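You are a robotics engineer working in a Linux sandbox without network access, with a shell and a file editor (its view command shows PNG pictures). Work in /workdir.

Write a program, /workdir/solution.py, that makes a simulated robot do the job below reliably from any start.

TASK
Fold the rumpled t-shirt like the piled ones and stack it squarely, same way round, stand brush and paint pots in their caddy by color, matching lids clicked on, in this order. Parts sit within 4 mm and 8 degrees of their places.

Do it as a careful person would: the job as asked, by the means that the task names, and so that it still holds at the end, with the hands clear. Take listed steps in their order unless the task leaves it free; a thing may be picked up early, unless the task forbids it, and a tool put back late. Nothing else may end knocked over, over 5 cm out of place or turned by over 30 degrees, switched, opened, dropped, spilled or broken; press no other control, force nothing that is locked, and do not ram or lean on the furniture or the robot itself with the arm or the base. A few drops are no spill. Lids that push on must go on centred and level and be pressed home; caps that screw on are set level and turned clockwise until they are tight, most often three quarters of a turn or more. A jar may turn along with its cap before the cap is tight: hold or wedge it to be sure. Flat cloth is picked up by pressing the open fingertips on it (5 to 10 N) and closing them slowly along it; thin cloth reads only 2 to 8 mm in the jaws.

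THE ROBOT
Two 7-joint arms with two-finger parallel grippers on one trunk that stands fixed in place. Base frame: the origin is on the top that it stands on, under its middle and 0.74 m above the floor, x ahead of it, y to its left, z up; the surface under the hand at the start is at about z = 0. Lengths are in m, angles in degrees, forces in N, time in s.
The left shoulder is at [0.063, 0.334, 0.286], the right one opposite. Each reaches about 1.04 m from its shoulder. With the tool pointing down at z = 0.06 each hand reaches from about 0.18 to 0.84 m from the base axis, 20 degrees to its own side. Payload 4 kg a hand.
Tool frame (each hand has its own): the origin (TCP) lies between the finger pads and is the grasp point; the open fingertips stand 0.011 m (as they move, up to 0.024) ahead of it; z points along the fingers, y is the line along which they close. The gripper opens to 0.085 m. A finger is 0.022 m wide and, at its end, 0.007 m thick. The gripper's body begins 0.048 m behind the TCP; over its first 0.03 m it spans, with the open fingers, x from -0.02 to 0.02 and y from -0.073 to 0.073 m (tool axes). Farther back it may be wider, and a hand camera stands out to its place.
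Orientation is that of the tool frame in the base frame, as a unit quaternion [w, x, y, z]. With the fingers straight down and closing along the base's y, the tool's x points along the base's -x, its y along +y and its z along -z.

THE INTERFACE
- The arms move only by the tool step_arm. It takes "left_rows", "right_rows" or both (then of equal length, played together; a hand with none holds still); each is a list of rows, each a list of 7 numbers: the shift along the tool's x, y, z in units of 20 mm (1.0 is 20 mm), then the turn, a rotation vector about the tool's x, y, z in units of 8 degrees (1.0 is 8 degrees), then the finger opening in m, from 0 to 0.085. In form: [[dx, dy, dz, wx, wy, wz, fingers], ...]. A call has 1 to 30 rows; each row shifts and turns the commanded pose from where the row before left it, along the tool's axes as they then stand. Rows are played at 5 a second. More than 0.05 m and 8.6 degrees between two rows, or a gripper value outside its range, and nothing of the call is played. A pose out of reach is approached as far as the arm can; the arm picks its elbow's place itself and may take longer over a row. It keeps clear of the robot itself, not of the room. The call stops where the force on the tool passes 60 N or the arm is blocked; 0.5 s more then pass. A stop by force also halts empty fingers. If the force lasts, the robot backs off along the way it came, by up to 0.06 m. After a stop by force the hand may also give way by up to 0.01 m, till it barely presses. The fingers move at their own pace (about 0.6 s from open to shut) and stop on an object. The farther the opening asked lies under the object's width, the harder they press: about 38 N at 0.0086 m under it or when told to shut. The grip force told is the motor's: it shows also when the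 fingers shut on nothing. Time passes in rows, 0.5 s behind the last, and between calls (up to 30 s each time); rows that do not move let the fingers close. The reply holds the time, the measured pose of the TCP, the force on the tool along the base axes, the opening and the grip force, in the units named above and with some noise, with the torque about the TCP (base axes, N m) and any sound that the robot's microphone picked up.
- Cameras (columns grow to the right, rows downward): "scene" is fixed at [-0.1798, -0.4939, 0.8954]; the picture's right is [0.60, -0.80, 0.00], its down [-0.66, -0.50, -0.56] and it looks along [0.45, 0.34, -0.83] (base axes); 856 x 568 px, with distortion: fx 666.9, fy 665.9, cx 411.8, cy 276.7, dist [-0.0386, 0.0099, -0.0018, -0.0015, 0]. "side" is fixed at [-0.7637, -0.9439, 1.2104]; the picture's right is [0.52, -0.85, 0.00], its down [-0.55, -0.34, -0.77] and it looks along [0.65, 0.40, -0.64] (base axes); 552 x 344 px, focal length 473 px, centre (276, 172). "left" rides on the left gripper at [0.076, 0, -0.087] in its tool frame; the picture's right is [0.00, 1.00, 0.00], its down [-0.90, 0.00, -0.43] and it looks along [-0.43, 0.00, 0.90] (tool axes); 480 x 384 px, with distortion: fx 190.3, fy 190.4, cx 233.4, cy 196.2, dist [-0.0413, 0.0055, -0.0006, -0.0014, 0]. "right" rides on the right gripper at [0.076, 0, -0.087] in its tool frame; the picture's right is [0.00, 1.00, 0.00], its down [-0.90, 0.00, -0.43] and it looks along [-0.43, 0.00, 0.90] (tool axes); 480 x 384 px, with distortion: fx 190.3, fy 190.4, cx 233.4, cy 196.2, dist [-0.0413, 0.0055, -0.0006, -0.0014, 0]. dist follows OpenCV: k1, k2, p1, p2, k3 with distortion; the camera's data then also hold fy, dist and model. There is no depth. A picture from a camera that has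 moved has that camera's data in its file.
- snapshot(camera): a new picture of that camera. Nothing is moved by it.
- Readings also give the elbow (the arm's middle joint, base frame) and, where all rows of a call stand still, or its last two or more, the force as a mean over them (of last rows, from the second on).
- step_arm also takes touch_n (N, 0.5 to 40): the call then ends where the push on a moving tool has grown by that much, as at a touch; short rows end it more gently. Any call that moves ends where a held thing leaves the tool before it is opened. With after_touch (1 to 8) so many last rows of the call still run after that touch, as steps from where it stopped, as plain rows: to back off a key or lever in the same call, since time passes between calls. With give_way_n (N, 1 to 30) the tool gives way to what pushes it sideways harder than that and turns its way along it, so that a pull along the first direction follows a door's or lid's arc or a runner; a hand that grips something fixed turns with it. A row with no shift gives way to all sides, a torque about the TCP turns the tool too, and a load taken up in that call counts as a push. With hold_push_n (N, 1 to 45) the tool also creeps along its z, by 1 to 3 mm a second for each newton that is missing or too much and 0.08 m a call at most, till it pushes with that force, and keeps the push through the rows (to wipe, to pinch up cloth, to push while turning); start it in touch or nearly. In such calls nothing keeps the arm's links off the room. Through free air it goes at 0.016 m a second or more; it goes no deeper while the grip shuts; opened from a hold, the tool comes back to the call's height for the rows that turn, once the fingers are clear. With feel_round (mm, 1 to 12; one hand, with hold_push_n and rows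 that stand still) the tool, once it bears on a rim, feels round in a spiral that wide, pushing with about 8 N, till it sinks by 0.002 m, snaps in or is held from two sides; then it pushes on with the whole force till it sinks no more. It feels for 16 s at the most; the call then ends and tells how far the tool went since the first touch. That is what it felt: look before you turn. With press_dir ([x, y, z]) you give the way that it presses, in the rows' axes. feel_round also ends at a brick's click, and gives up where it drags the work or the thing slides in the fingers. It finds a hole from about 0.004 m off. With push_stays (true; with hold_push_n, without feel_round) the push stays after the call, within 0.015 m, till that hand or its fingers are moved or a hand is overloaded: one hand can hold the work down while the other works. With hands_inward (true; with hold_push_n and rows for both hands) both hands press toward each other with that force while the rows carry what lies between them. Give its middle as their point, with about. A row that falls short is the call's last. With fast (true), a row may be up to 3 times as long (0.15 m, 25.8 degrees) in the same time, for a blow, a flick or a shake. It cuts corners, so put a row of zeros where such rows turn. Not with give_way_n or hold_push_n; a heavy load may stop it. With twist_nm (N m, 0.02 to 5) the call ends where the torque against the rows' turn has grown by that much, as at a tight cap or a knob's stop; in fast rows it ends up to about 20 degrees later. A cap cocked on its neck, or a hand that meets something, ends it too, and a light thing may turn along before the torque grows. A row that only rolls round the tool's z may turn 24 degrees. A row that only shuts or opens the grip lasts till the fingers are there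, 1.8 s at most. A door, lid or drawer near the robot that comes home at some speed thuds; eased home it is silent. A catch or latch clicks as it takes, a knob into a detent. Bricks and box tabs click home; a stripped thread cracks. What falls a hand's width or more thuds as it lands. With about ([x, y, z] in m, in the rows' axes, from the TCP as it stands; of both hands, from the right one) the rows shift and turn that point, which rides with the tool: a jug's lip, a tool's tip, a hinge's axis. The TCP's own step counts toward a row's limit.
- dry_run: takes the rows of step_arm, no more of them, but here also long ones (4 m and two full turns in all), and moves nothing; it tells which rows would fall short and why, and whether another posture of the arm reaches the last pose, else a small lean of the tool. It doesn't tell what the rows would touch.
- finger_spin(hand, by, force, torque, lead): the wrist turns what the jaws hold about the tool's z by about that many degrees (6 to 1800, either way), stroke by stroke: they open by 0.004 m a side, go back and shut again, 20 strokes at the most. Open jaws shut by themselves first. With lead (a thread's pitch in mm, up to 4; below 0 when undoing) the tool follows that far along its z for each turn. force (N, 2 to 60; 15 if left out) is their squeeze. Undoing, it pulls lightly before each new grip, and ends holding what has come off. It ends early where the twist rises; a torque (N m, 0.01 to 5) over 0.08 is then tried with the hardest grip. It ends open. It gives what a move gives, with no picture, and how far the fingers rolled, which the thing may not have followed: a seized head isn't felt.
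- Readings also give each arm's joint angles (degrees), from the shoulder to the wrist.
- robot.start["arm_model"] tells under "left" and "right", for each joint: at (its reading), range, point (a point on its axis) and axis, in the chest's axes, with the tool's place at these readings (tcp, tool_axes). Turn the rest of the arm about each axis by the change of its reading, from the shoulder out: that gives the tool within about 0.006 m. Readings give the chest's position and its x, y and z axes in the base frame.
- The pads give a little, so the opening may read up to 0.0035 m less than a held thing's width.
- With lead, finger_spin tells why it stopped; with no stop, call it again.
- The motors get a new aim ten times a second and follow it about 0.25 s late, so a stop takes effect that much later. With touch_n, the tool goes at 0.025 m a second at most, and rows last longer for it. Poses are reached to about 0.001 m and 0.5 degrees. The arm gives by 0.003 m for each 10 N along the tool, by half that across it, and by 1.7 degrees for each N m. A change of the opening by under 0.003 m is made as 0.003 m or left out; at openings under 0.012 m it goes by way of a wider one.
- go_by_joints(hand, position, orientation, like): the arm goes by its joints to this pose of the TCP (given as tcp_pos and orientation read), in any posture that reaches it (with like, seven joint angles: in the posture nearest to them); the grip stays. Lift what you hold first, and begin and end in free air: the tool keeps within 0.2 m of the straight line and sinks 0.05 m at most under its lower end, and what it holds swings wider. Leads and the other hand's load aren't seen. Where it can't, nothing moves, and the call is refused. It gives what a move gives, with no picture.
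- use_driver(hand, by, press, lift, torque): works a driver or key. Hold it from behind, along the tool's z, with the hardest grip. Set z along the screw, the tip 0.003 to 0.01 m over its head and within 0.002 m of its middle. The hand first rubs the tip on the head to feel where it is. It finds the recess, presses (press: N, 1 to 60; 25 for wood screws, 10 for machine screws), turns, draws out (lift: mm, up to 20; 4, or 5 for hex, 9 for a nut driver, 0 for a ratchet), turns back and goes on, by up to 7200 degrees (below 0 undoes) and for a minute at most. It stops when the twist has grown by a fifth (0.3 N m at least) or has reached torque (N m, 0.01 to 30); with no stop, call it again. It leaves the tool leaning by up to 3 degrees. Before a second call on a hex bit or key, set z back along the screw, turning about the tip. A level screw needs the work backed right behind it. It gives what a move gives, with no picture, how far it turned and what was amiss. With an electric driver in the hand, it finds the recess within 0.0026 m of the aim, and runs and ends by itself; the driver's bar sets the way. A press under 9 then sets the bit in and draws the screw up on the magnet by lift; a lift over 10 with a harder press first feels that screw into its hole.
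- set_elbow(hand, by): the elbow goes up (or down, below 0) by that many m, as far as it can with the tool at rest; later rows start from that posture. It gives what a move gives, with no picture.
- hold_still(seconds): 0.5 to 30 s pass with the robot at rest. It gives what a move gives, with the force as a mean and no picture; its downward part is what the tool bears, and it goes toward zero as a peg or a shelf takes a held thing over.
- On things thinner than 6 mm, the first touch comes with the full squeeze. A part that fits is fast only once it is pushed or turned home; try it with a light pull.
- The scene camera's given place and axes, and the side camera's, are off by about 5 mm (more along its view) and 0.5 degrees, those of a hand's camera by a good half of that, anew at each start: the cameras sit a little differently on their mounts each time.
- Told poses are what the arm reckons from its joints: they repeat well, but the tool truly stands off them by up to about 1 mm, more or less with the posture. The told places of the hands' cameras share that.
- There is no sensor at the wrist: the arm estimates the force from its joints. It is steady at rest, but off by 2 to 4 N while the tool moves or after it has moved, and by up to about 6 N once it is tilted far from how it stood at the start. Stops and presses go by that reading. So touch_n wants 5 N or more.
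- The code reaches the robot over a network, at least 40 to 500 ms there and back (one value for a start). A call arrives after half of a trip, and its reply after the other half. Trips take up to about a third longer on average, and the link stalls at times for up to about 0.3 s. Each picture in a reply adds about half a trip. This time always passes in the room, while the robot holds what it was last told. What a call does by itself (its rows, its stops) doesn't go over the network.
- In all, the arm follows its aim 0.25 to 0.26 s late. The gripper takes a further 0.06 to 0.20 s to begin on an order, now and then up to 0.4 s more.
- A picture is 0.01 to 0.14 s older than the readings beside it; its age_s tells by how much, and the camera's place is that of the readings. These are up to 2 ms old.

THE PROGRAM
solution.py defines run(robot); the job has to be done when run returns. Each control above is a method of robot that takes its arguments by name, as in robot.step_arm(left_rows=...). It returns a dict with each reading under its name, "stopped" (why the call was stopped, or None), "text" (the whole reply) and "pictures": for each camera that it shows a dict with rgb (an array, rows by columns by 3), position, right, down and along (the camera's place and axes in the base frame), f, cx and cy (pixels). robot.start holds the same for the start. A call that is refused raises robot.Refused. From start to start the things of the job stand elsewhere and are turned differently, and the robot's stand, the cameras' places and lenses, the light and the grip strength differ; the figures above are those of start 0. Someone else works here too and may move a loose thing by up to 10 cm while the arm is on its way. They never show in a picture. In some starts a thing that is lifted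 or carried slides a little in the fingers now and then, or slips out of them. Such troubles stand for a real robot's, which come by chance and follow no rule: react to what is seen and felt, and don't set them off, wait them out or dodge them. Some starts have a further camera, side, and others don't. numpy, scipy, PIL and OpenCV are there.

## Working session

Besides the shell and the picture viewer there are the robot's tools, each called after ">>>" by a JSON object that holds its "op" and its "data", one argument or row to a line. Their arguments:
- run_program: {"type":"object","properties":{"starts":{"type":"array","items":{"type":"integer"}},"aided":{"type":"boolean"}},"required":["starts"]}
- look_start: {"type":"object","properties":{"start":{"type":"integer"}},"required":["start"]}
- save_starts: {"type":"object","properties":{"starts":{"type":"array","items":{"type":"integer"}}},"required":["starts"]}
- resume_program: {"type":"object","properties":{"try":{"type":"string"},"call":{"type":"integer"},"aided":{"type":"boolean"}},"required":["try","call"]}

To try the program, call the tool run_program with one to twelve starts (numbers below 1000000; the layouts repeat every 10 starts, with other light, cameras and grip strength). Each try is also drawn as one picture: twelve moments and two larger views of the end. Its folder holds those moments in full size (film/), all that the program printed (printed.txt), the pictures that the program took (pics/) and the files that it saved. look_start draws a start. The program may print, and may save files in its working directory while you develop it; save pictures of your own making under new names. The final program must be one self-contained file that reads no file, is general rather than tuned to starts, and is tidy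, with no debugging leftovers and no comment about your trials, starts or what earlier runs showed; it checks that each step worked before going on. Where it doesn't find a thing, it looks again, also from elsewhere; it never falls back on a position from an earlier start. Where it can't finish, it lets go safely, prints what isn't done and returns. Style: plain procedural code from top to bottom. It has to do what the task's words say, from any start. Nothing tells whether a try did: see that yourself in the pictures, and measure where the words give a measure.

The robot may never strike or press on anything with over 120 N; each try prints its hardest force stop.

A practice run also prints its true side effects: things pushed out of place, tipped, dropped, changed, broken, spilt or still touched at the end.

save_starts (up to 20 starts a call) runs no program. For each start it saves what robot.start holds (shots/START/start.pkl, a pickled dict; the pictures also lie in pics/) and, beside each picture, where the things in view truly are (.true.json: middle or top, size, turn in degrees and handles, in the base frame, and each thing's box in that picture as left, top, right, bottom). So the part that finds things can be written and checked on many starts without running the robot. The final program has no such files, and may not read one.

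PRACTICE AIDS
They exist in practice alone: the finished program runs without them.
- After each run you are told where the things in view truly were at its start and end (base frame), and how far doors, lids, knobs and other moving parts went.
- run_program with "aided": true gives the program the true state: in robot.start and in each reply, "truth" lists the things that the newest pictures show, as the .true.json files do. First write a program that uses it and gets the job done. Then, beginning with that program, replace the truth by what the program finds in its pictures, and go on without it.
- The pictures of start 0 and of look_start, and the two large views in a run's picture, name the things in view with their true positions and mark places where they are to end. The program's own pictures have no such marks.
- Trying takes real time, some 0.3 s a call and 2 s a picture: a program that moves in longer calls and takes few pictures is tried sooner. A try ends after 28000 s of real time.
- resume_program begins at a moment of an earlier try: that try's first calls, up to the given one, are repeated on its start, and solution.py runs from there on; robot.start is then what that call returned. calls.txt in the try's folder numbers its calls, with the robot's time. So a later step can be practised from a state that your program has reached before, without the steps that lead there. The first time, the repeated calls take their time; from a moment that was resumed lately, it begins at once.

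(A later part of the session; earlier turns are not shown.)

View /workdir/v/r.png

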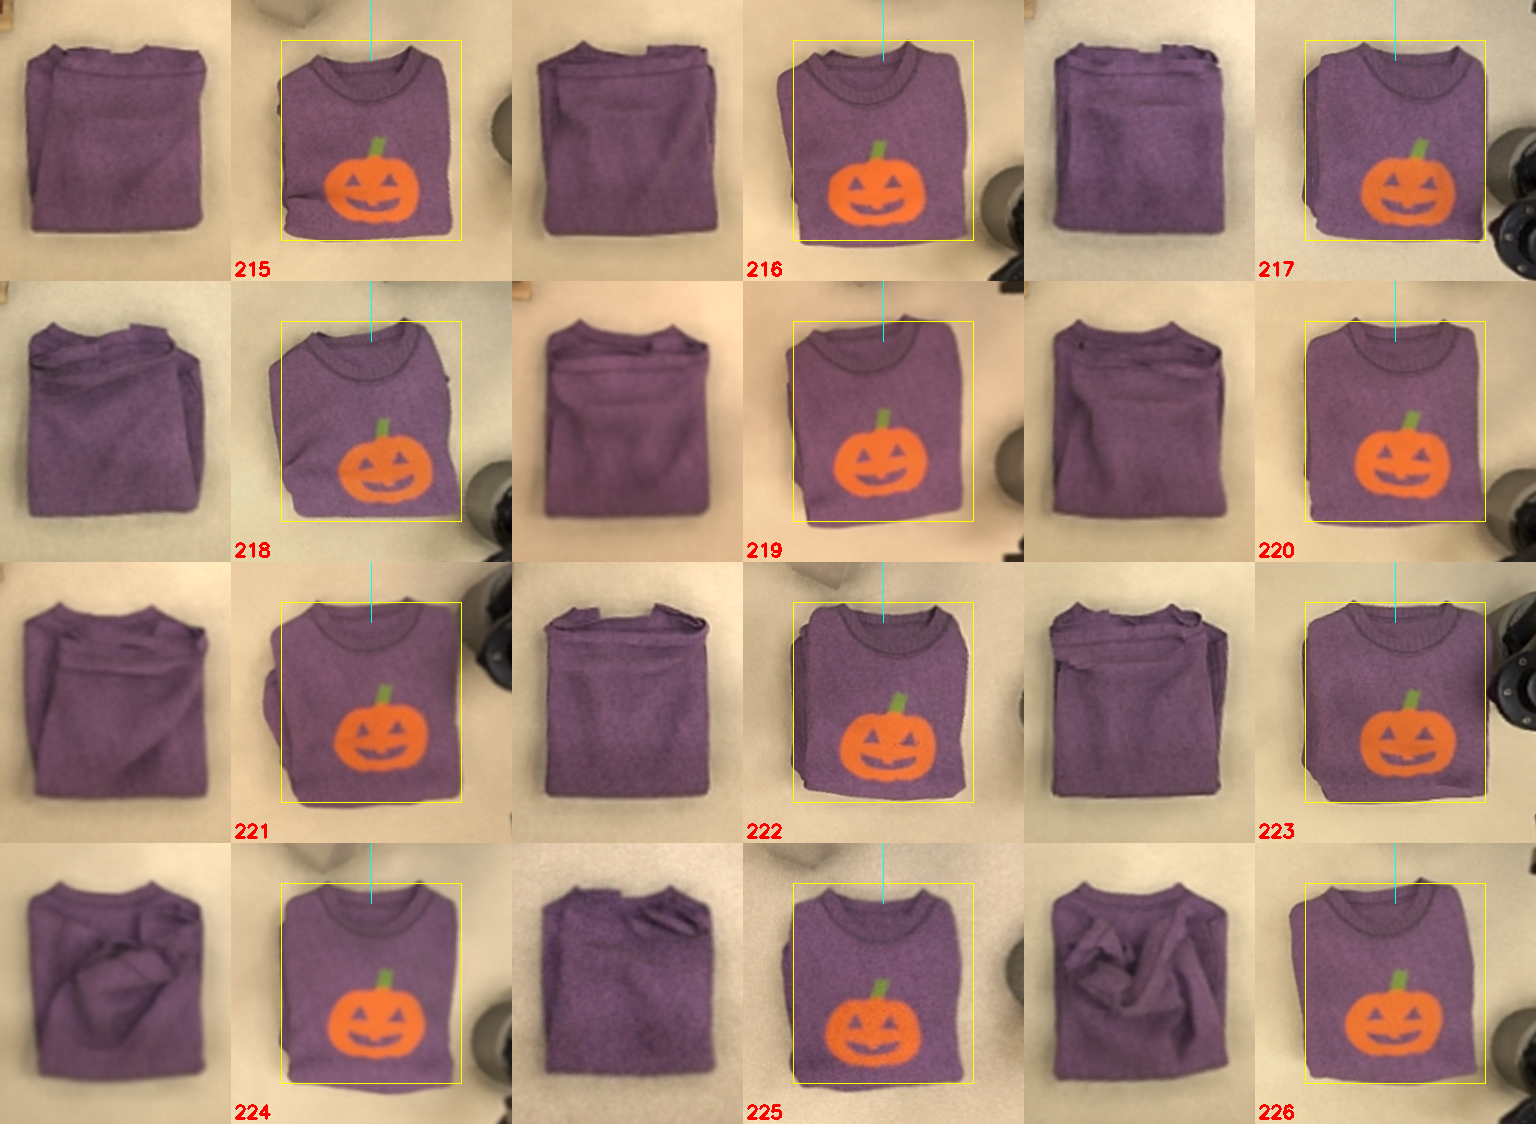

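```bash
cd /workdir; cat src/b2_shirt_do.py | sed -n 1,440p
```

```text
# ---------------------------------------------------------------- spreading the shirt

WORK_MIDDLE = 0.33
SLACK_SPAN = 0.41
SIDE = {"left": -1, "right": 1}
HANG_HEIGHT, CLEAR_HEIGHT, LAID_HEIGHT = 0.42, 0.12, 0.032


def spot(aside, back):
    """A place on the table, so far to the right of the free part's middle and back from the wall."""
    distance, ahead = job["wall"]
    return turned((distance - back, -WORK_MIDDLE - aside), ahead)


def aside_of(place):
    return (place - spot(0, 0)) @ toward(job["wall"][1] - 90)


def yaw_near(hand, point, wanted):
    """The yaw nearest to the wanted one that the wrist can take at a point."""
    out = bearing(hand, point)
    return np.clip(wanted, out + 18, out + 342)


def find_wall():
    for place, yaw in (((0.38, 0.0), 135), ((0.36, 0.08), 90), ((0.42, 0.04), 45)):
        move("left", way(place, z=0.33, yaw=yaw))
        job["wall"] = wall_in(look("left"))
        if job["wall"] is not None:
            return
    raise RuntimeError("the table's far edge is not to be seen")


def park(hand):
    """A pose beside the free part of the table, out of the other arm's way."""
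    place = spot(0.25, 0.4) if hand == "right" else spot(-0.35, 0.18)
    return way(place, z=0.3, yaw=bearing(hand, place) + 180, lean=(0, 0))


def cloth_view(around):
    low = {hand: way(z=CLEAR_HEIGHT) for hand in HANDS if pose_of(hand)[2] < CLEAR_HEIGHT - 0.01}
    view = view_pose("left", around, 0.4, job["wall"][1], 0.17)
    gap = view[:2] - SHOULDER["right"][:2]
    view[:2] += toward(heading(gap)) * max(0.21 - length(gap), 0)
    view[6] = OPEN
    if not play(*[low] * bool(low), {"left": view, "right": park("right")}):
        move("right", park("right"))
        move("left", view)
    picture = look("left")
    for hand in HANDS:
        raise_elbow(hand)
    return picture


def see_shirt(first=None):
    """Look for the shirt from above till all of it shows."""
    ahead = job["wall"][1]
    for around in (spot(-0.02, 0.29) if first is None else first, spot(-0.1, 0.45), spot(0.05, 0.4), spot(-0.2, 0.25)):
        for _ in range(3):
            pieces = [piece for piece in pieces_in(cloth_view(around), around, 0.004)
                      if aside_of(piece["points"].mean(0)) > -0.41]
            if not pieces:
                break
            shirt = max(pieces, key=lambda piece: len(piece["points"]))
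            if shirt["whole"]:
                return shirt
            around = (farthest(shirt["points"], ahead) + farthest(shirt["points"], ahead + 180)) / 2
            around -= toward(ahead - 90) * (aside_of(around) + 0.05)
    raise RuntimeError("the shirt is not to be seen")


def holds_cloth(hand):
    return job["opening"][hand] == 0 and opening_of(hand) > 0.001


def at_fingertips(point, yaw, lean, opening):
    """The pose that has the fingertips' lowest edge at a point."""
    axes = tool_axes(way(yaw=yaw, lean=lean))
    place = point + [0, 0, 0.011 * abs(axes[2, 0]) + opening / 2 * abs(axes[2, 1])] - axes[:, 2] * tip_ahead(opening)
    return way(place, yaw=yaw, lean=lean, opening=opening)


def pinch(places, yaws, opening=0.03, leans=None, ground=0.0):
    """Press the open fingertips on the cloth and close them along it. Tells whether all hands hold it."""
    leans = {hand: reach_lean(hand, at_height(places[hand], ground + 0.025)) + (leans[hand] if leans else 0)
             for hand in places}

    def stage(hands, opening, z, **more):
        return dict({hand: at_fingertips(at_height(places[hand], ground + z), yaws[hand], leans[hand], opening)
                     for hand in hands}, **more)

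    empty, approach = list(places), [0.09, 0.015]
    for depth in (0.001, 0.0025):
        if not empty or not play(*[stage(empty, opening, z) for z in approach]):
            break
        play(stage(empty, opening, -depth, stride=0.007), stage(empty, 0, -depth))
        empty, approach = [hand for hand in places if not holds_cloth(hand)], [0.02] * 3
    return not empty


def release(hands, brushing=(), onward=(0, 0)):
    """Open the fingers and lift the hands. An edge that was turned over curls back unless it is brushed onward."""
    now = {hand: pose_of(hand) for hand in hands}
    play(*[{hand: way(opening=0.03) for hand in hands}] * 2, {hand: way(z=now[hand][2] + 0.004) for hand in hands},
         dict({hand: way(now[hand][:2] + onward) for hand in brushing}, stride=0.012),
         {hand: way(z=max(now[hand][2] + 0.06, CLEAR_HEIGHT)) for hand in hands})


def hang_and_lay(places, outward, stretch=False, brushing=()):
    """Lift the shirt by two places, let it hang free and draw it out over the table.

    Outward is toward the wall, else it goes toward the robot. Tells whether that worked.
    """
    ahead = job["wall"][1]
    places = dict(zip(HANDS, sorted(places, key=lambda place: -place @ toward(ahead + 70))))
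    line = places["right"] - places["left"]
    yaws = {hand: yaw_near(hand, places[hand], wrap(heading(line) + 180, ahead + 90)) for hand in HANDS}

    def stage(span, back, z, **more):
        spots = {hand: at_height(spot(SIDE[hand] * span / 2, back), z) for hand in HANDS}
        return dict({hand: way(spots[hand], yaw=ahead + 90, lean=reach_lean(hand, spots[hand])) for hand in HANDS}, **more)

    span = min(length(line) - 0.002, SLACK_SPAN)
    if pinch(places, yaws) and play(stage(span, 0.29, HANG_HEIGHT)):
        for _ in range(2 * stretch):
            if span < SLACK_SPAN:
                taut = not play(stage(SLACK_SPAN, 0.29, HANG_HEIGHT, stride=0.005), touch_n=5.5)
                span = length((pose_of("left") - pose_of("right"))[:2]) - 0.02 if taut else SLACK_SPAN
        drop = 0.3 if span > 0.36 else 0.375
        first, last = (0.115 + drop, 0.115) if outward else (0.08, 0.08 + drop)
        path = [(first, HANG_HEIGHT), (first, drop + 0.01), (last, LAID_HEIGHT)]
        if all(map(holds_cloth, HANDS)) and play(*[stage(span, back, z) for back, z in path]):
            release(HANDS, brushing, 0.035 * toward(ahead))
            return True
    lay_down()
    return False


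def lay_down():
    """Let go of the cloth, but not from a height: what hangs is trailed across the table by one hand."""
    full = [hand for hand in HANDS if holds_cloth(hand) and pose_of(hand)[2] > CLEAR_HEIGHT][:1]
    others = [hand for hand in HANDS if hand not in full and job["opening"][hand] < OPEN]
    if others:
        release(others)
    for hand in full:
        other = HANDS[hand == "left"]
        go_to(other, park(other))
        place = at_height(spot(-0.03 - 0.1 * SIDE[hand], 0.28), HANG_HEIGHT)
        go_to(hand, way(place, yaw=yaw_near(hand, place, pose_of(hand)[3]), lean=reach_lean(hand, place)))
        move(hand, way(spot(0.2 * SIDE[hand] - 0.03, 0.28), z=LAID_HEIGHT, lean=(0, 0)))
        release([hand])


def go_to(hand, goal):
    """Go to a pose at height. To or from the pile the left arm goes by its joints, which keeps its elbow off the wall."""
    now = pose_of(hand)
    if hand == "left" and min(now[0], goal[0]) < 0.02:
        angles = [bearing(hand, now), bearing(hand, goal)]
        for angle in angles if abs(angles[1] - angles[0]) > 30 else angles[1:]:
            pose = way(SHOULDER[hand][:2] + 0.22 * toward(angle), z=max(now[2], 0.28), yaw=angle + 90, lean=(0, 0))
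            go_by_joints(hand, pose, [-angle, -10, 0, 122, 0, 68, 90])
    return move(hand, goal)


def hang_by_one(place, ground=0.0):
    """Lift the shirt by one place and trail it across the free part of the table."""
    yaw = bearing("left", place) + 90
    go_to("left", way(place, z=0.25, yaw=yaw, lean=reach_lean("left", at_height(place, 0.25))))
    hung = pinch({"left": place}, {"left": yaw}, ground=ground) and move("left", way(z=0.35))
    lay_down()
    return hung


def hang_by_tips(points, tips, outward):
    """Hang the shirt up by two tips, or by one where both hands have no room. Tells whether that worked."""
    places = [inside(points, tip, 0.012) for tip in tips]
    rightmost = max(places, key=aside_of)
    if length(places[0] - places[1]) < NEAREST_HANDS or aside_of(rightmost) < -0.23:
        return hang_by_one(rightmost)
    return hang_and_lay(places, outward, stretch=True)


def spread_shirt():
    """Hang the shirt up and lay it down till it lies flat on its face, its hem toward the wall.

    The end that hangs free falls open, so it is the next to be held. Returns the shirt's own axes, and the shirt.
    """
    ahead = job["wall"][1]
    held, outward, misses, leeway = None, False, 0, 0.0
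    for attempt in range(36):
        shirt = see_shirt()
        points = shirt["points"]
        likeness, angle, corners = hem_of(points)
        frame = frame_of(points, angle, corners)
        askew = abs(wrap(frame[1] - ahead - 180))
        has_hem = likeness > 0.9 and area(points) > 0.06
        is_open = held == "hem" and has_hem and askew < 12 and size_of(shirt, frame)[0] > 0.33
        if is_open and area(shirt["print"]) > 0.001:
            held, hung = "side", hang_and_lay(from_frame([[0.015, 0.13], [0.31, 0.13]], frame), True)
        elif is_open and tucked_under(points, frame) < leeway:
            return frame, shirt
        elif misses > 1:
            held, hung = None, hang_by_one(inside(points, farthest(points, ahead + 130 * misses), 0.015))
        elif has_hem and held != "hem":
            places = [inside(points, corner, 0.017) for corner in corners]
            held, outward, hung = "hem", True, hang_and_lay(places, True, brushing=HANDS if askew > 45 else ())
        elif held and attempt % 9:
            tips = end_tips(points, ahead + 180 * outward)
            held, outward, hung = "end", not outward, hang_by_tips(points, tips, not outward)
        else:
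            held, outward, hung = "tips", False, hang_by_tips(points, farthest_tips(points), False)
        held, misses, leeway = held if hung else None, 0 if hung else misses + 1, leeway + 0.004 * is_open
    raise RuntimeError("the shirt does not come to lie flat")


# ---------------------------------------------------------------- folding and stacking the shirt

FOLDED = np.array([0.197, 0.176])
PILE_TOP = 0.04
CREASE_SPAN, CARRY_HEIGHT = 0.12, 0.25
PAST_MAST = (-0.13, 0.105)


def fold_over(starts, ends, yaws, thickness, brushing, leans=None):
    """Pinch the cloth, carry it over in an arc and let go."""
    arc = []
    for angle in np.linspace(0, 180, 13)[1:]:
        arc.append({})
        for hand, start in starts.items():
            level, rise = toward(angle) * [-0.5, 0.36] + [0.5, 0]
            place = at_height(start + (ends[hand] - start) * level,
                              length(ends[hand] - start) * rise + thickness * angle / 180)
            lean = reach_lean(hand, place + [0, 0, 0.025]) + (leans[hand] if leans else 0)
            arc[-1][hand] = at_fingertips(place, yaws[hand], lean, 0)
    folded = pinch(starts, yaws, leans=leans) and play(*arc)
    release(starts, brushing if folded else (), 0.032 * toward(heading(ends["left"] - starts["left"])))


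def fold_side(frame, shirt, side):
    """Fold in all that lies beyond the folded width on one side. Returns the shirt as it then lies."""
    edge = FOLDED[1] / 2
    for _ in range(4):
        points = in_frame(shirt["points"], frame) * [1, side]
        body = points[(abs(points[:, 0] - 0.18) < 0.05) & (points[:, 1] > 0)]
        beyond = points[points[:, 1] > np.clip(area(body) / 0.1, edge, edge + 0.018) + 0.012]
        if area(beyond) < 0.0003:
            break
        tips = [farthest(beyond, 135), farthest(beyond[beyond[:, 0] > beyond[:, 0].mean()], 80)]
        if length(tips[0] - tips[1]) < 0.18:
            tips = [farthest(beyond, 90)]
        tips = [inside(points, tip, 0.014) for tip in tips]
        starts, ends = {}, {}
        for hand, (along, across) in zip(HANDS, tips):
            # The hem is folded a little narrower than the shoulders, so that it hides under them in the end.
            inward = min(2 * edge + (0.008 if along < 0.15 else 0.016) - across, max(across - 0.074, 0.04))
            starts[hand], ends[hand] = from_frame([[along, across * side], [along, inward * side]], frame)
        yaw = wrap(frame[1], job["wall"][1], 180)
        fold_over(starts, ends, {"left": yaw, "right": yaw + 180}, 0.012, ["left"] if tips[0][0] < 0.15 else [])
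        shirt = see_shirt(from_frame([SHIRT_LENGTH / 2, 0], frame))
    return shirt


def is_oblong(shirt, frame, size, tolerance):
    """Whether the shirt fills an oblong of about that length and width in its own axes."""
    extent = size_of(shirt, frame)
    return (abs(extent - size) < tolerance).all() and area(shirt["points"]) > 0.83 * extent.prod()


def fold_half(frame, shirt):
    """Fold the strip's hem up to just short of its collar. Returns the shirt as it then lies."""
    points = in_frame(shirt["points"], frame)
    crease = points[:, 0].max() - FOLDED[0]
    hem = points[points[:, 0] < points[:, 0].min() + 0.06, 1]
    rightward = wrap(frame[1], job["wall"][1], 180) - 90
    starts, ends = {}, {}
    for hand in HANDS:
        across = (hem.min() + hem.max()) / 2 + 0.06 * SIDE[hand] * toward(rightward) @ toward(frame[1] + 90)
        along = points[np.argsort(abs(points[:, 1] - across))[:800], 0].min() + 0.013
        starts[hand] = from_frame([along, across], frame)
        ends[hand] = from_frame([2 * crease - along - 0.03, across], frame)
    fold_over(starts, ends, dict.fromkeys(HANDS, rightward + 180), 0.026, HANDS,
              {hand: -14 * SIDE[hand] * toward(rightward) for hand in HANDS})
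    return see_shirt(from_frame([crease + FOLDED[0] / 2, 0], frame))


def pile_view(around, z):
    view = view_pose("left", around, 0.28, bearing("left", around) + 90, 0.26)
    view[6] = OPEN
    go_to("left", view)
    return pieces_in(look("left"), around, z)


def see_pile():
    """Look for the pile beside the left arm till all of it shows."""
    for around in np.array([[-0.13, 0.15], [-0.2, 0.1], [-0.16, 0.25]]):
        for _ in range(3):
            pieces = [piece for piece in pile_view(around, PILE_TOP - 0.008)
                      if area(piece["points"]) > 0.01 and len(piece["print"])]
            if not pieces:
                break
            pile = min(pieces, key=lambda piece: length(piece["points"].mean(0) - around))
            if pile["whole"] and length(pile["points"].mean(0) - around) < 0.04:
                return pile
            around = pile["points"].mean(0)
    raise RuntimeError("the pile is not to be seen")


def on_crease(middle, angle, z, left_room=0.21):
    """Both hands' poses with the fingertips on the folded shirt's crease, its face toward a heading.

    The wrists lean apart, away from the left shoulder, and the right one stays in front of the mast.
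    """
    shoulder, stage, apart = SHOULDER["left"][:2], {}, 0.08
    for hand in HANDS[::-1]:
        outward = toward(angle - 90) * SIDE[hand]
        tip = middle + outward * CREASE_SPAN / 2
        wrist = tip + outward * apart
        room = np.interp(length(tip - shoulder), [0.075, 0.11], [0.29, left_room if hand == "left" else 0.21])
        while length(wrist - shoulder) < room:
            wrist = wrist - toward(angle) * 0.005
        if hand == "right" and wrist[0] < 0.08:
            wrist = np.maximum(wrist, PAST_MAST)
        apart = max(apart, 0.14 - (wrist - tip) @ outward)
        lean = toward(heading(tip - wrist)) * np.degrees(np.arcsin(length(tip - wrist) / (WRIST_TO_TCP + tip_ahead(0))))
        stage[hand] = way(at_fingertips(at_height(tip, z), angle + (270 if hand == "right" else -84), lean, 0)[:6])
    return stage


def pinch_crease(frame, shirt):
    """Take the folded shirt's crease in both hands and raise it about its collar end, till it hangs free."""
    points = in_frame(shirt["points"], frame)
    edge = points[points[:, 0] < points[:, 0].min() + 0.04, 1]
    across = (edge.min() + edge.max()) / 2
    ends = [points[abs(points[:, 1] - across - side * CREASE_SPAN / 2) < 0.015, 0].min() + 0.014 for side in (-1, 1)]
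    middle = from_frame([np.mean(ends), across], frame)
    angle = wrap(frame[1] + 180 - np.degrees((ends[1] - ends[0]) / CREASE_SPAN))
    right = toward(angle - 90)
    arc = [on_crease(middle - toward(angle) * 0.14 * (1 - level), angle, 0.005 + 0.18 * rise)
           for level, rise in toward(np.arange(15, 91, 15))]
    return (pinch({hand: middle + right * SIDE[hand] * CREASE_SPAN / 2 for hand in HANDS},
                  {"left": angle - 84, "right": angle + 270}, 0.04, {hand: -14 * SIDE[hand] * right for hand in HANDS})
            and play(*arc, on_crease(middle - toward(angle) * 0.14, angle, CARRY_HEIGHT), stride=0.025))


def draw_onto_pile(pile_frame, folded_length):
    """Let the hanging shirt down beyond the pile's collar edge and draw it over that edge, face up.

    Whether that works or not, the hands come back round the mast the way they went.
    """
    def over_pile(path):
        return [on_crease(from_frame([along, aside * np.clip(along / 0.1 + 0.5, 0, 1)], pile_frame), pile_frame[1], z, 0.28)
                for along, z in path]

    # Where the mast makes both hands lean to one side, they steer the shirt's lower end that way.
    leans = sum(pose[4:6] for pose in on_crease(from_frame([0.035, 0], pile_frame), pile_frame[1], 0.1).values())
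    aside = 0.001 * max(leans @ toward(pile_frame[1] - 90) - 10, 0)
    base = in_frame(SHOULDER["left"][:2], pile_frame)
    first = np.clip(base[0] - np.sqrt(max(0.107 ** 2 - (abs(base[1]) - CREASE_SPAN / 2) ** 2, 0)), 0.114, 0.135)
    last, low = 0.032 - folded_length / 2, PILE_TOP + 0.012
    gap = [on_crease(np.array([0.13, 0.07]), 45, CARRY_HEIGHT),
           on_crease(np.array([0.02, 0.16]), (45 + pile_frame[1]) / 2, CARRY_HEIGHT)]
    draw = over_pile([(0.085, 0.19), (0.035, 0.165), (-0.005, 0.12)])
    laid = (play(*gap, *over_pile([(first, CARRY_HEIGHT)]), stride=0.025)
            and play(*over_pile([(first, 0.205)]), *draw, *over_pile([(-0.035, 0.075), (last, 0.065), (last, low)]),
                     stride=0.018))
    if laid:
        brush = over_pile([(last, low + 0.012), (last - 0.032, low + 0.012), (last - 0.025, 0.12)])
        play(*[dict.fromkeys(HANDS, way(opening=0.035))] * 2, *brush[:2], dict(brush[2], stride=0.03), stride=0.012)
    reached = np.argmin([length((stage["right"] - pose_of("right"))[:3]) for stage in gap + draw])
    if not play(*(gap + draw)[reached::-1], stride=0.03) and pose_of("right")[0] < 0.05:
        raise RuntimeError("the right arm does not get back round the mast")
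    return laid


def lies_well(pile):
    """Whether the shirt shows smooth on the pile, its print up and its edges near the pile's."""
    pile_frame = frame_of_pile(pile)
    move("right", park("right"))
    stack = max(pile_view(pile_frame[0], PILE_TOP + 0.018), key=lambda piece: len(piece["points"]))
    outline, creases = (in_frame(stack[part], pile_frame) for part in ("points", "creases"))
    return (0.7 < area(stack["print"]) / area(pile["print"]) < 1.6 and (abs(outline) < FOLDED / 2 + 0.021).all()
            and area(creases[creases[:, 0] < 0.03]) < 0.0004)


def fetch_back(pile):
    """Bring the shirt back to the free part of the table from the hand, from the pile or from beside it."""
    full = [hand for hand in HANDS if holds_cloth(hand)]
    if full:
        play({hand: way(z=CARRY_HEIGHT) for hand in full})
    lay_down()
    if full:
        return
    move("right", park("right"))
    pile_frame = frame_of_pile(pile)
    for around in (pile_frame[0], SHOULDER["left"][:2] + 0.2 * toward(-80), spot(-0.13, 0.3)):
        points = np.concatenate([piece["points"] for piece in pile_view(around, 0.02)] + [np.zeros((0, 2))])
        loose = points[(abs(in_frame(points, pile_frame)) > FOLDED / 2 + 0.035).any(1)]
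        if area(loose) > 0.003:
            return hang_by_one(loose[length(loose - loose.mean(0)).argmin()])
    hang_by_one(pile_frame[0], PILE_TOP)


def fold_shirt():
    find_wall()
    for attempt in range(5):
        frame, shirt = spread_shirt()
        for side in (1, -1):
            shirt = fold_side(frame, shirt, side)
        frame = squared(shirt["points"], frame[1])
        for _ in range(3):
            if is_oblong(shirt, frame, [SHIRT_LENGTH - 0.015, FOLDED[1]], [0.035, 0.022]):
                shirt = fold_half(frame, shirt)
        if not is_oblong(shirt, frame, FOLDED, 0.022):
            continue
        pile = see_pile()
        go_to("left", park("left"))
        shirt = see_shirt(shirt["points"].mean(0))
        if pinch_crease(frame, shirt) and draw_onto_pile(frame_of_pile(pile), size_of(shirt, frame)[0]) and lies_well(pile):
            return
        if attempt < 4:
            fetch_back(pile)
    raise RuntimeError("the shirt does not come to lie neatly on the pile")
```

```bash
cd /workdir; cat src/b1_shirt_see.py; cat t51.py; cat build.sh; python3 t51.py 066_start224 066_start226 066_start221 066_start218 066_start222
```

```text
# ---------------------------------------------------------------- seeing the shirt

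CLOTH_PITCH = 0.0025
HEM_WIDTH, SHIRT_LENGTH = 0.29, 0.395
NEAREST_HANDS = 0.16


def wall_in(picture):
    """The table's edge at the wall ahead, as (distance, heading), or None."""
    places = np.stack(np.meshgrid(np.arange(0.34, 0.8, 0.002), np.arange(-0.5, 0.1, 0.01), indexing="ij"), -1)
    edges = []
    for angle in range(15, 76):
        light = np.log(sample(picture, at_height(turned(places, angle), 0)).mean(2) + 12)
        drop = np.nan_to_num(np.minimum(light[:-6] - light[6:], 0.4)).mean(1)
        edges.append((drop.max(), places[drop.argmax() + 3, 0, 0], angle))
    return max(edges)[1:] if max(edges)[0] > 0.09 else None


def pieces_in(picture, around, z):
    """The pieces of shirt cloth near a place.

    Each has the points that it covers at height z, those of its print, those that lie in the
    shade of a crease, and whether all of it is in view.
    """
    points = grid(around, 0.4, CLOTH_PITCH)
    tints = tint(sample(picture, at_height(points, z)))
    unseen = ndimage.binary_dilation(np.isnan(tints[..., 0]), iterations=3, border_value=1)
    tints = np.nan_to_num(tints - np.nanmedian(tints, (0, 1)))
    purple = (tints[..., 1] > 0.25) & (tints[..., 0] > 0.08)
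    orange = (tints[..., 0] > 0.4) & (tints[..., 1] < -0.25)
    creased = ndimage.median_filter(tints[..., 2], 11) - ndimage.uniform_filter(tints[..., 2], 2) > 0.05
    labels, count = ndimage.label(ndimage.binary_closing(ndimage.binary_opening(purple)))
    pieces = []
    for blob in (labels == k + 1 for k in range(count)):
        if blob.sum() * CLOTH_PITCH ** 2 > 0.002:
            hull = cv2.convexHull(cv2.findNonZero(blob.astype(np.uint8)))
            printed = ndimage.binary_dilation(cv2.fillConvexPoly(np.zeros(blob.shape), hull, 1), iterations=2) & orange
            whole = ndimage.binary_fill_holes(blob | ndimage.binary_closing(blob | printed, iterations=2))
            pieces.append({"points": points[whole], "print": points[printed & whole], "whole": not unseen[whole].any(),
                           "creases": points[creased & ndimage.binary_erosion(blob, iterations=3)]})
    return pieces


def area(points):
    return len(points) * CLOTH_PITCH ** 2


def farthest(points, angle):
    """The point that lies farthest toward a heading."""
    along = points @ toward(angle)
    return points[along > along.max() - CLOTH_PITCH].mean(0)


def inside(points, tip, by):
    """The place that lies a little way into the cloth from a tip of it."""
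    inward = points[length(points - tip) < 0.04].mean(0) - tip
    return tip + by * inward / length(inward)


def corners_of(points):
    """The outline's corners, sharpest first, each with its angle."""
    hull = cv2.convexHull(points.astype(np.float32))[:, 0].astype(float)
    angles = [360 * area(points[length(points - tip) < 0.035]) / (np.pi * 0.035 ** 2) for tip in hull]
    corners = []
    for angle, tip in sorted(zip(angles, hull), key=lambda corner: corner[0]):
        if all(length(tip - other) > 0.05 for other, _ in corners):
            corners.append((tip, angle))
    return corners


def farthest_tips(points):
    """The two corners that lie farthest apart."""
    tips = [tip for tip, _ in corners_of(points)]
    return max(itertools.combinations(tips, 2), key=lambda pair: length(pair[0] - pair[1]))


def end_tips(points, angle):
    """The two outer corners of the end that lies toward a heading; sharp ones are preferred.

    If that end is pointed, they are its point and the corner farthest from it.
    """
    corners = corners_of(points)
    third = (farthest(points, angle) + 2 * farthest(points, angle + 180)) / 3
    at_end = [corner for corner in corners if (corner[0] - third) @ toward(angle) > 0] or corners
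    left, point, right = (max(at_end, key=lambda corner: corner[0] @ toward(angle + side) - 0.0012 * max(corner[1], 80))[0]
                          for side in (50, 0, -50))
    if length(left - right) > NEAREST_HANDS:
        return [left, right]
    return [point, max((tip for tip, _ in corners), key=lambda tip: length(tip - point))]


def hem_of(points):
    """The end of the outline that is most like a flat hem: (likeness, heading into the shirt, its two corners)."""
    depth, ends = 0.1, []
    for angle in np.arange(0, 360, 1.5):
        along, across = turned(points, -angle).T
        along = along - np.partition(along, 40)[40]
        strip = across[along < depth]
        middle = np.median(strip)
        shared = area(strip[abs(strip - middle) < HEM_WIDTH / 2])
        ends.append((shared / (area(strip) + HEM_WIDTH * depth - shared), angle))
    likeness, angle = max(ends)
    along = points @ toward(angle)
    strip = points[along < along.min() + depth]
    return likeness, angle, [farthest(strip, angle + 135), farthest(strip, angle - 135)]


def frame_of(points, angle, corners):
    """The flat shirt's own axes: the middle of its hem, and the heading from there to between its collar's tips."""
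    along = points @ toward(angle)
    hem, top = np.mean(corners, 0), points[along > along.max() - 0.025]
    return hem, heading((farthest(top, angle + 12) + farthest(top, angle - 12)) / 2 - hem)


def in_frame(points, frame):
    return turned(points - frame[0], -frame[1])


def from_frame(points, frame):
    return frame[0] + turned(points, frame[1])


def tucked_under(points, frame):
    """How far the flat shirt's hem, a sleeve or its collar is turned under, beyond what does no harm."""
    along, across = in_frame(points, frame).T
    top_width = np.ptp(across[along > along.max() - 0.02])
    return max(0.345 - np.ptp(along), 0.165 - across.max(), 0.165 + across.min(), (top_width - 0.19) / 5)


def squared(points, near):
    """The middle of an oblong of cloth, and the heading of its sides that lies nearest to a given one."""
    middle, _, angle = cv2.minAreaRect(points.astype(np.float32))
    return np.array(middle), wrap(angle, near, 90)


def size_of(piece, frame):
    return np.ptp(in_frame(piece["points"], frame), axis=0)


def frame_of_pile(pile):
    """The pile's middle and the heading toward its collar. The print is at the other end, on the top shirt's middle line."""
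    frame = squared(pile["points"], heading(pile["points"].mean(0) - pile["print"].mean(0)))
    return from_frame([0, in_frame(pile["print"], frame)[:, 1].mean() / 2], frame), frame[1]
import sys,glob,cv2,numpy as np
from t13 import *
rows=[]
for run in sys.argv[1:]:
    ps=[load(f) for f in sorted(glob.glob(f'runs/{run}/pics/*left.png'))[1:]]
    ps=[p for p in ps if p['position'][0]>0.05][-6:]
    T=[]
    for p in ps[:5]:
        pk=max(pieces_in(p,p['position'][:2],0.004),key=lambda q:len(q['points']) if q['points'].mean(0)[0]>0.1 else 0)
        P=grid(pk['points'].mean(0),0.23,0.00125,-135)[::-1,::-1]
        im=np.nan_to_num(sample(p,at_height(P,0.004),True)); T.append((im*min(2.5,220/np.percentile(im,80))).clip(0,255).astype(np.uint8))
    rows.append(np.hstack(T))
cv2.imwrite('v/z.png',np.vstack(rows)[...,::-1])
#!/bin/sh
cd /workdir && cat src/*.py > main.py
```

View /workdir/v/z.png

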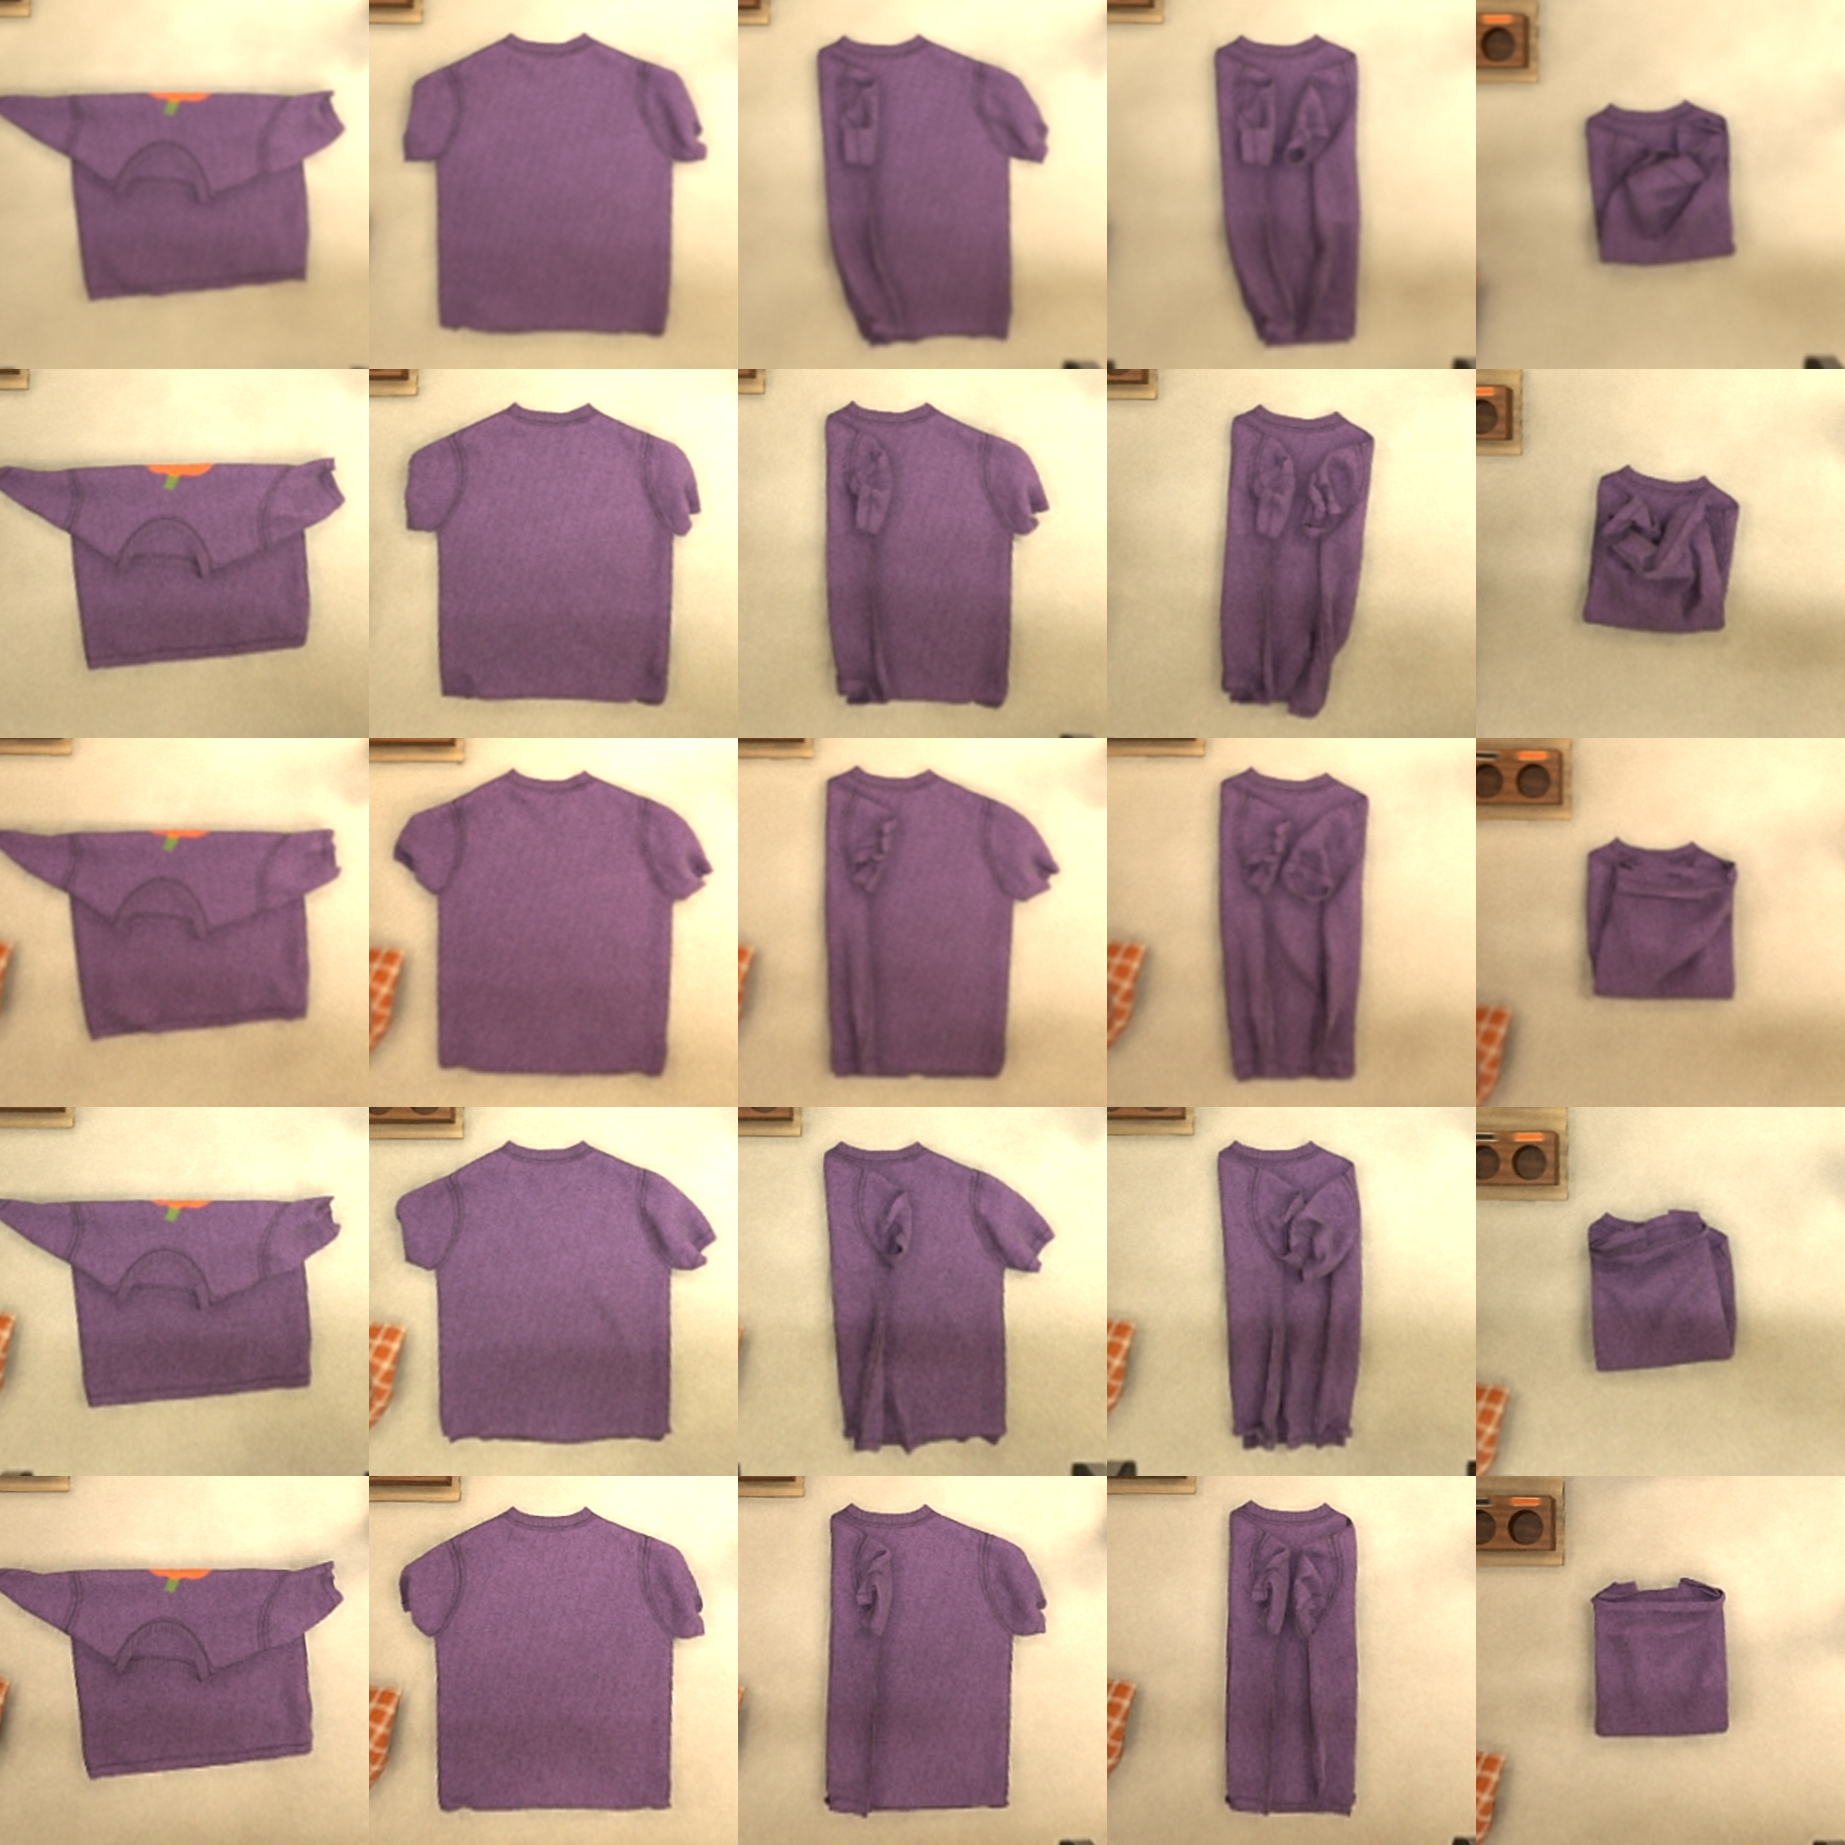

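```bash
cd /workdir; cat review.py; cat t13.py | head -40; ls runs | sed 's/_.*//' | uniq -c | tail -22
```

```text
# usage: review.py out run... : package and final stack (in the bare pile's frame), from the pictures alone
import sys,re,glob,cv2,numpy as np
from t13 import *
def tile(p,fr,z,half=0.14):
    P=grid(fr[0],half,0.001,fr[1])[::-1,::-1]
    im=np.nan_to_num(sample(p,at_height(P,z),True)); return (im*min(2.2,200/np.percentile(im,80))).clip(0,255).astype(np.uint8).copy()
ims=[]
for run in sys.argv[2:]:
    ps=[load(f) for f in sorted(glob.glob(f'runs/{run}/pics/*left.png'))[1:]]
    pv=[i for i,p in enumerate(ps) if p['position'][0]<0.05 and p['position'][2]<0.41]
    if not pv: print(run,'no pile view',len(ps)); continue
    i=pv[0]
    while i+1 in pv: i+=1
    pile=max([q for q in pieces_in(ps[i],(-0.13,0.15),PILE_TOP-0.008) if len(q['print'])],key=lambda q:len(q['points'])); fr=frame_of_pile(pile)
    p=ps[pv[-1]]; im=tile(p,fr,0.058)
    cv2.rectangle(im,(140-90,140-100),(140+90,140+100),(255,255,0),1); cv2.line(im,(140,0),(140,60),(0,255,255),1); cv2.putText(im,run.split('start')[1],(3,275),0,0.6,(255,0,0),2)
    st=max(pieces_in(p,fr[0],0.058),key=lambda q:len(q['points'])); o=in_frame(st['points'],fr); c=in_frame(st['creases'],fr)
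    k=max(j for j in range(pv[-1]) if j not in pv); pk=max(pieces_in(ps[k],ps[k]['position'][:2],0.004),key=lambda q:len(q['points']) if q['points'].mean(0)[0]>0.1 else 0); f2=squared(pk['points'],-135)
    said=open(f'runs/{run}/printed.txt').read().strip()[-200:]
    print(run,'looks',len(ps),'pack',size_of(pk,f2).round(3),'stack',o.min(0).round(3),o.max(0).round(3),'print',in_frame(st['print'],fr).mean(0).round(3),'creases %.5f'%area(c[c[:,0]<0.03]),'right pics',len(glob.glob(f'runs/{run}/pics/*right.png')),said)
    ims.append(np.hstack([tile(ps[k],f2,0.012)[:,25:-25],im]))
C=3; ims+=[ims[0]*0]*(-len(ims)%C if len(ims)>C else 0)
cv2.imwrite(sys.argv[1],np.vstack([np.hstack(ims[i:i+C]) for i in range(0,len(ims),C)])[...,::-1])
import sys,glob,json,cv2,numpy as np
from main import *
def load(f):
    d=json.load(open(f[:-4]+'.json')); d={k:np.array(v) if isinstance(v,list) else v for k,v in d.items()}; d['rgb']=cv2.imread(f)[...,::-1].copy(); return d
if __name__=='__main__':
  for run in sys.argv[1:]:
    for f in sorted(glob.glob(f'runs/{run}/pics/*left.png'))[3:9]:
        p=load(f); ps=pieces_in(p,p['position'][:2],0.004)
        if not ps: continue
        s=max(ps,key=lambda q:len(q['points'])); P=s['points']; l,a,c=hem_of(P); fr=frame_of(P,a,c); al,ac=in_frame(P,fr).T
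        print(run,f[-14:],'like %.3f area %.4f len %.3f %.3f reach %.3f %.3f print %.4f dir %.1f'%(l,area(P),al.min(),al.max(),ac.max(),-ac.min(),area(s['print']),fr[1]))
     10 045
      1 046
     12 047
      1 048
      1 049
     12 050
      8 051
     12 052
      8 053
      6 054
     12 055
      6 056
      6 057
      3 058
     12 059
     12 060
      8 061
      9 062
      8 063
      6 064
      6 065
     12 066
```

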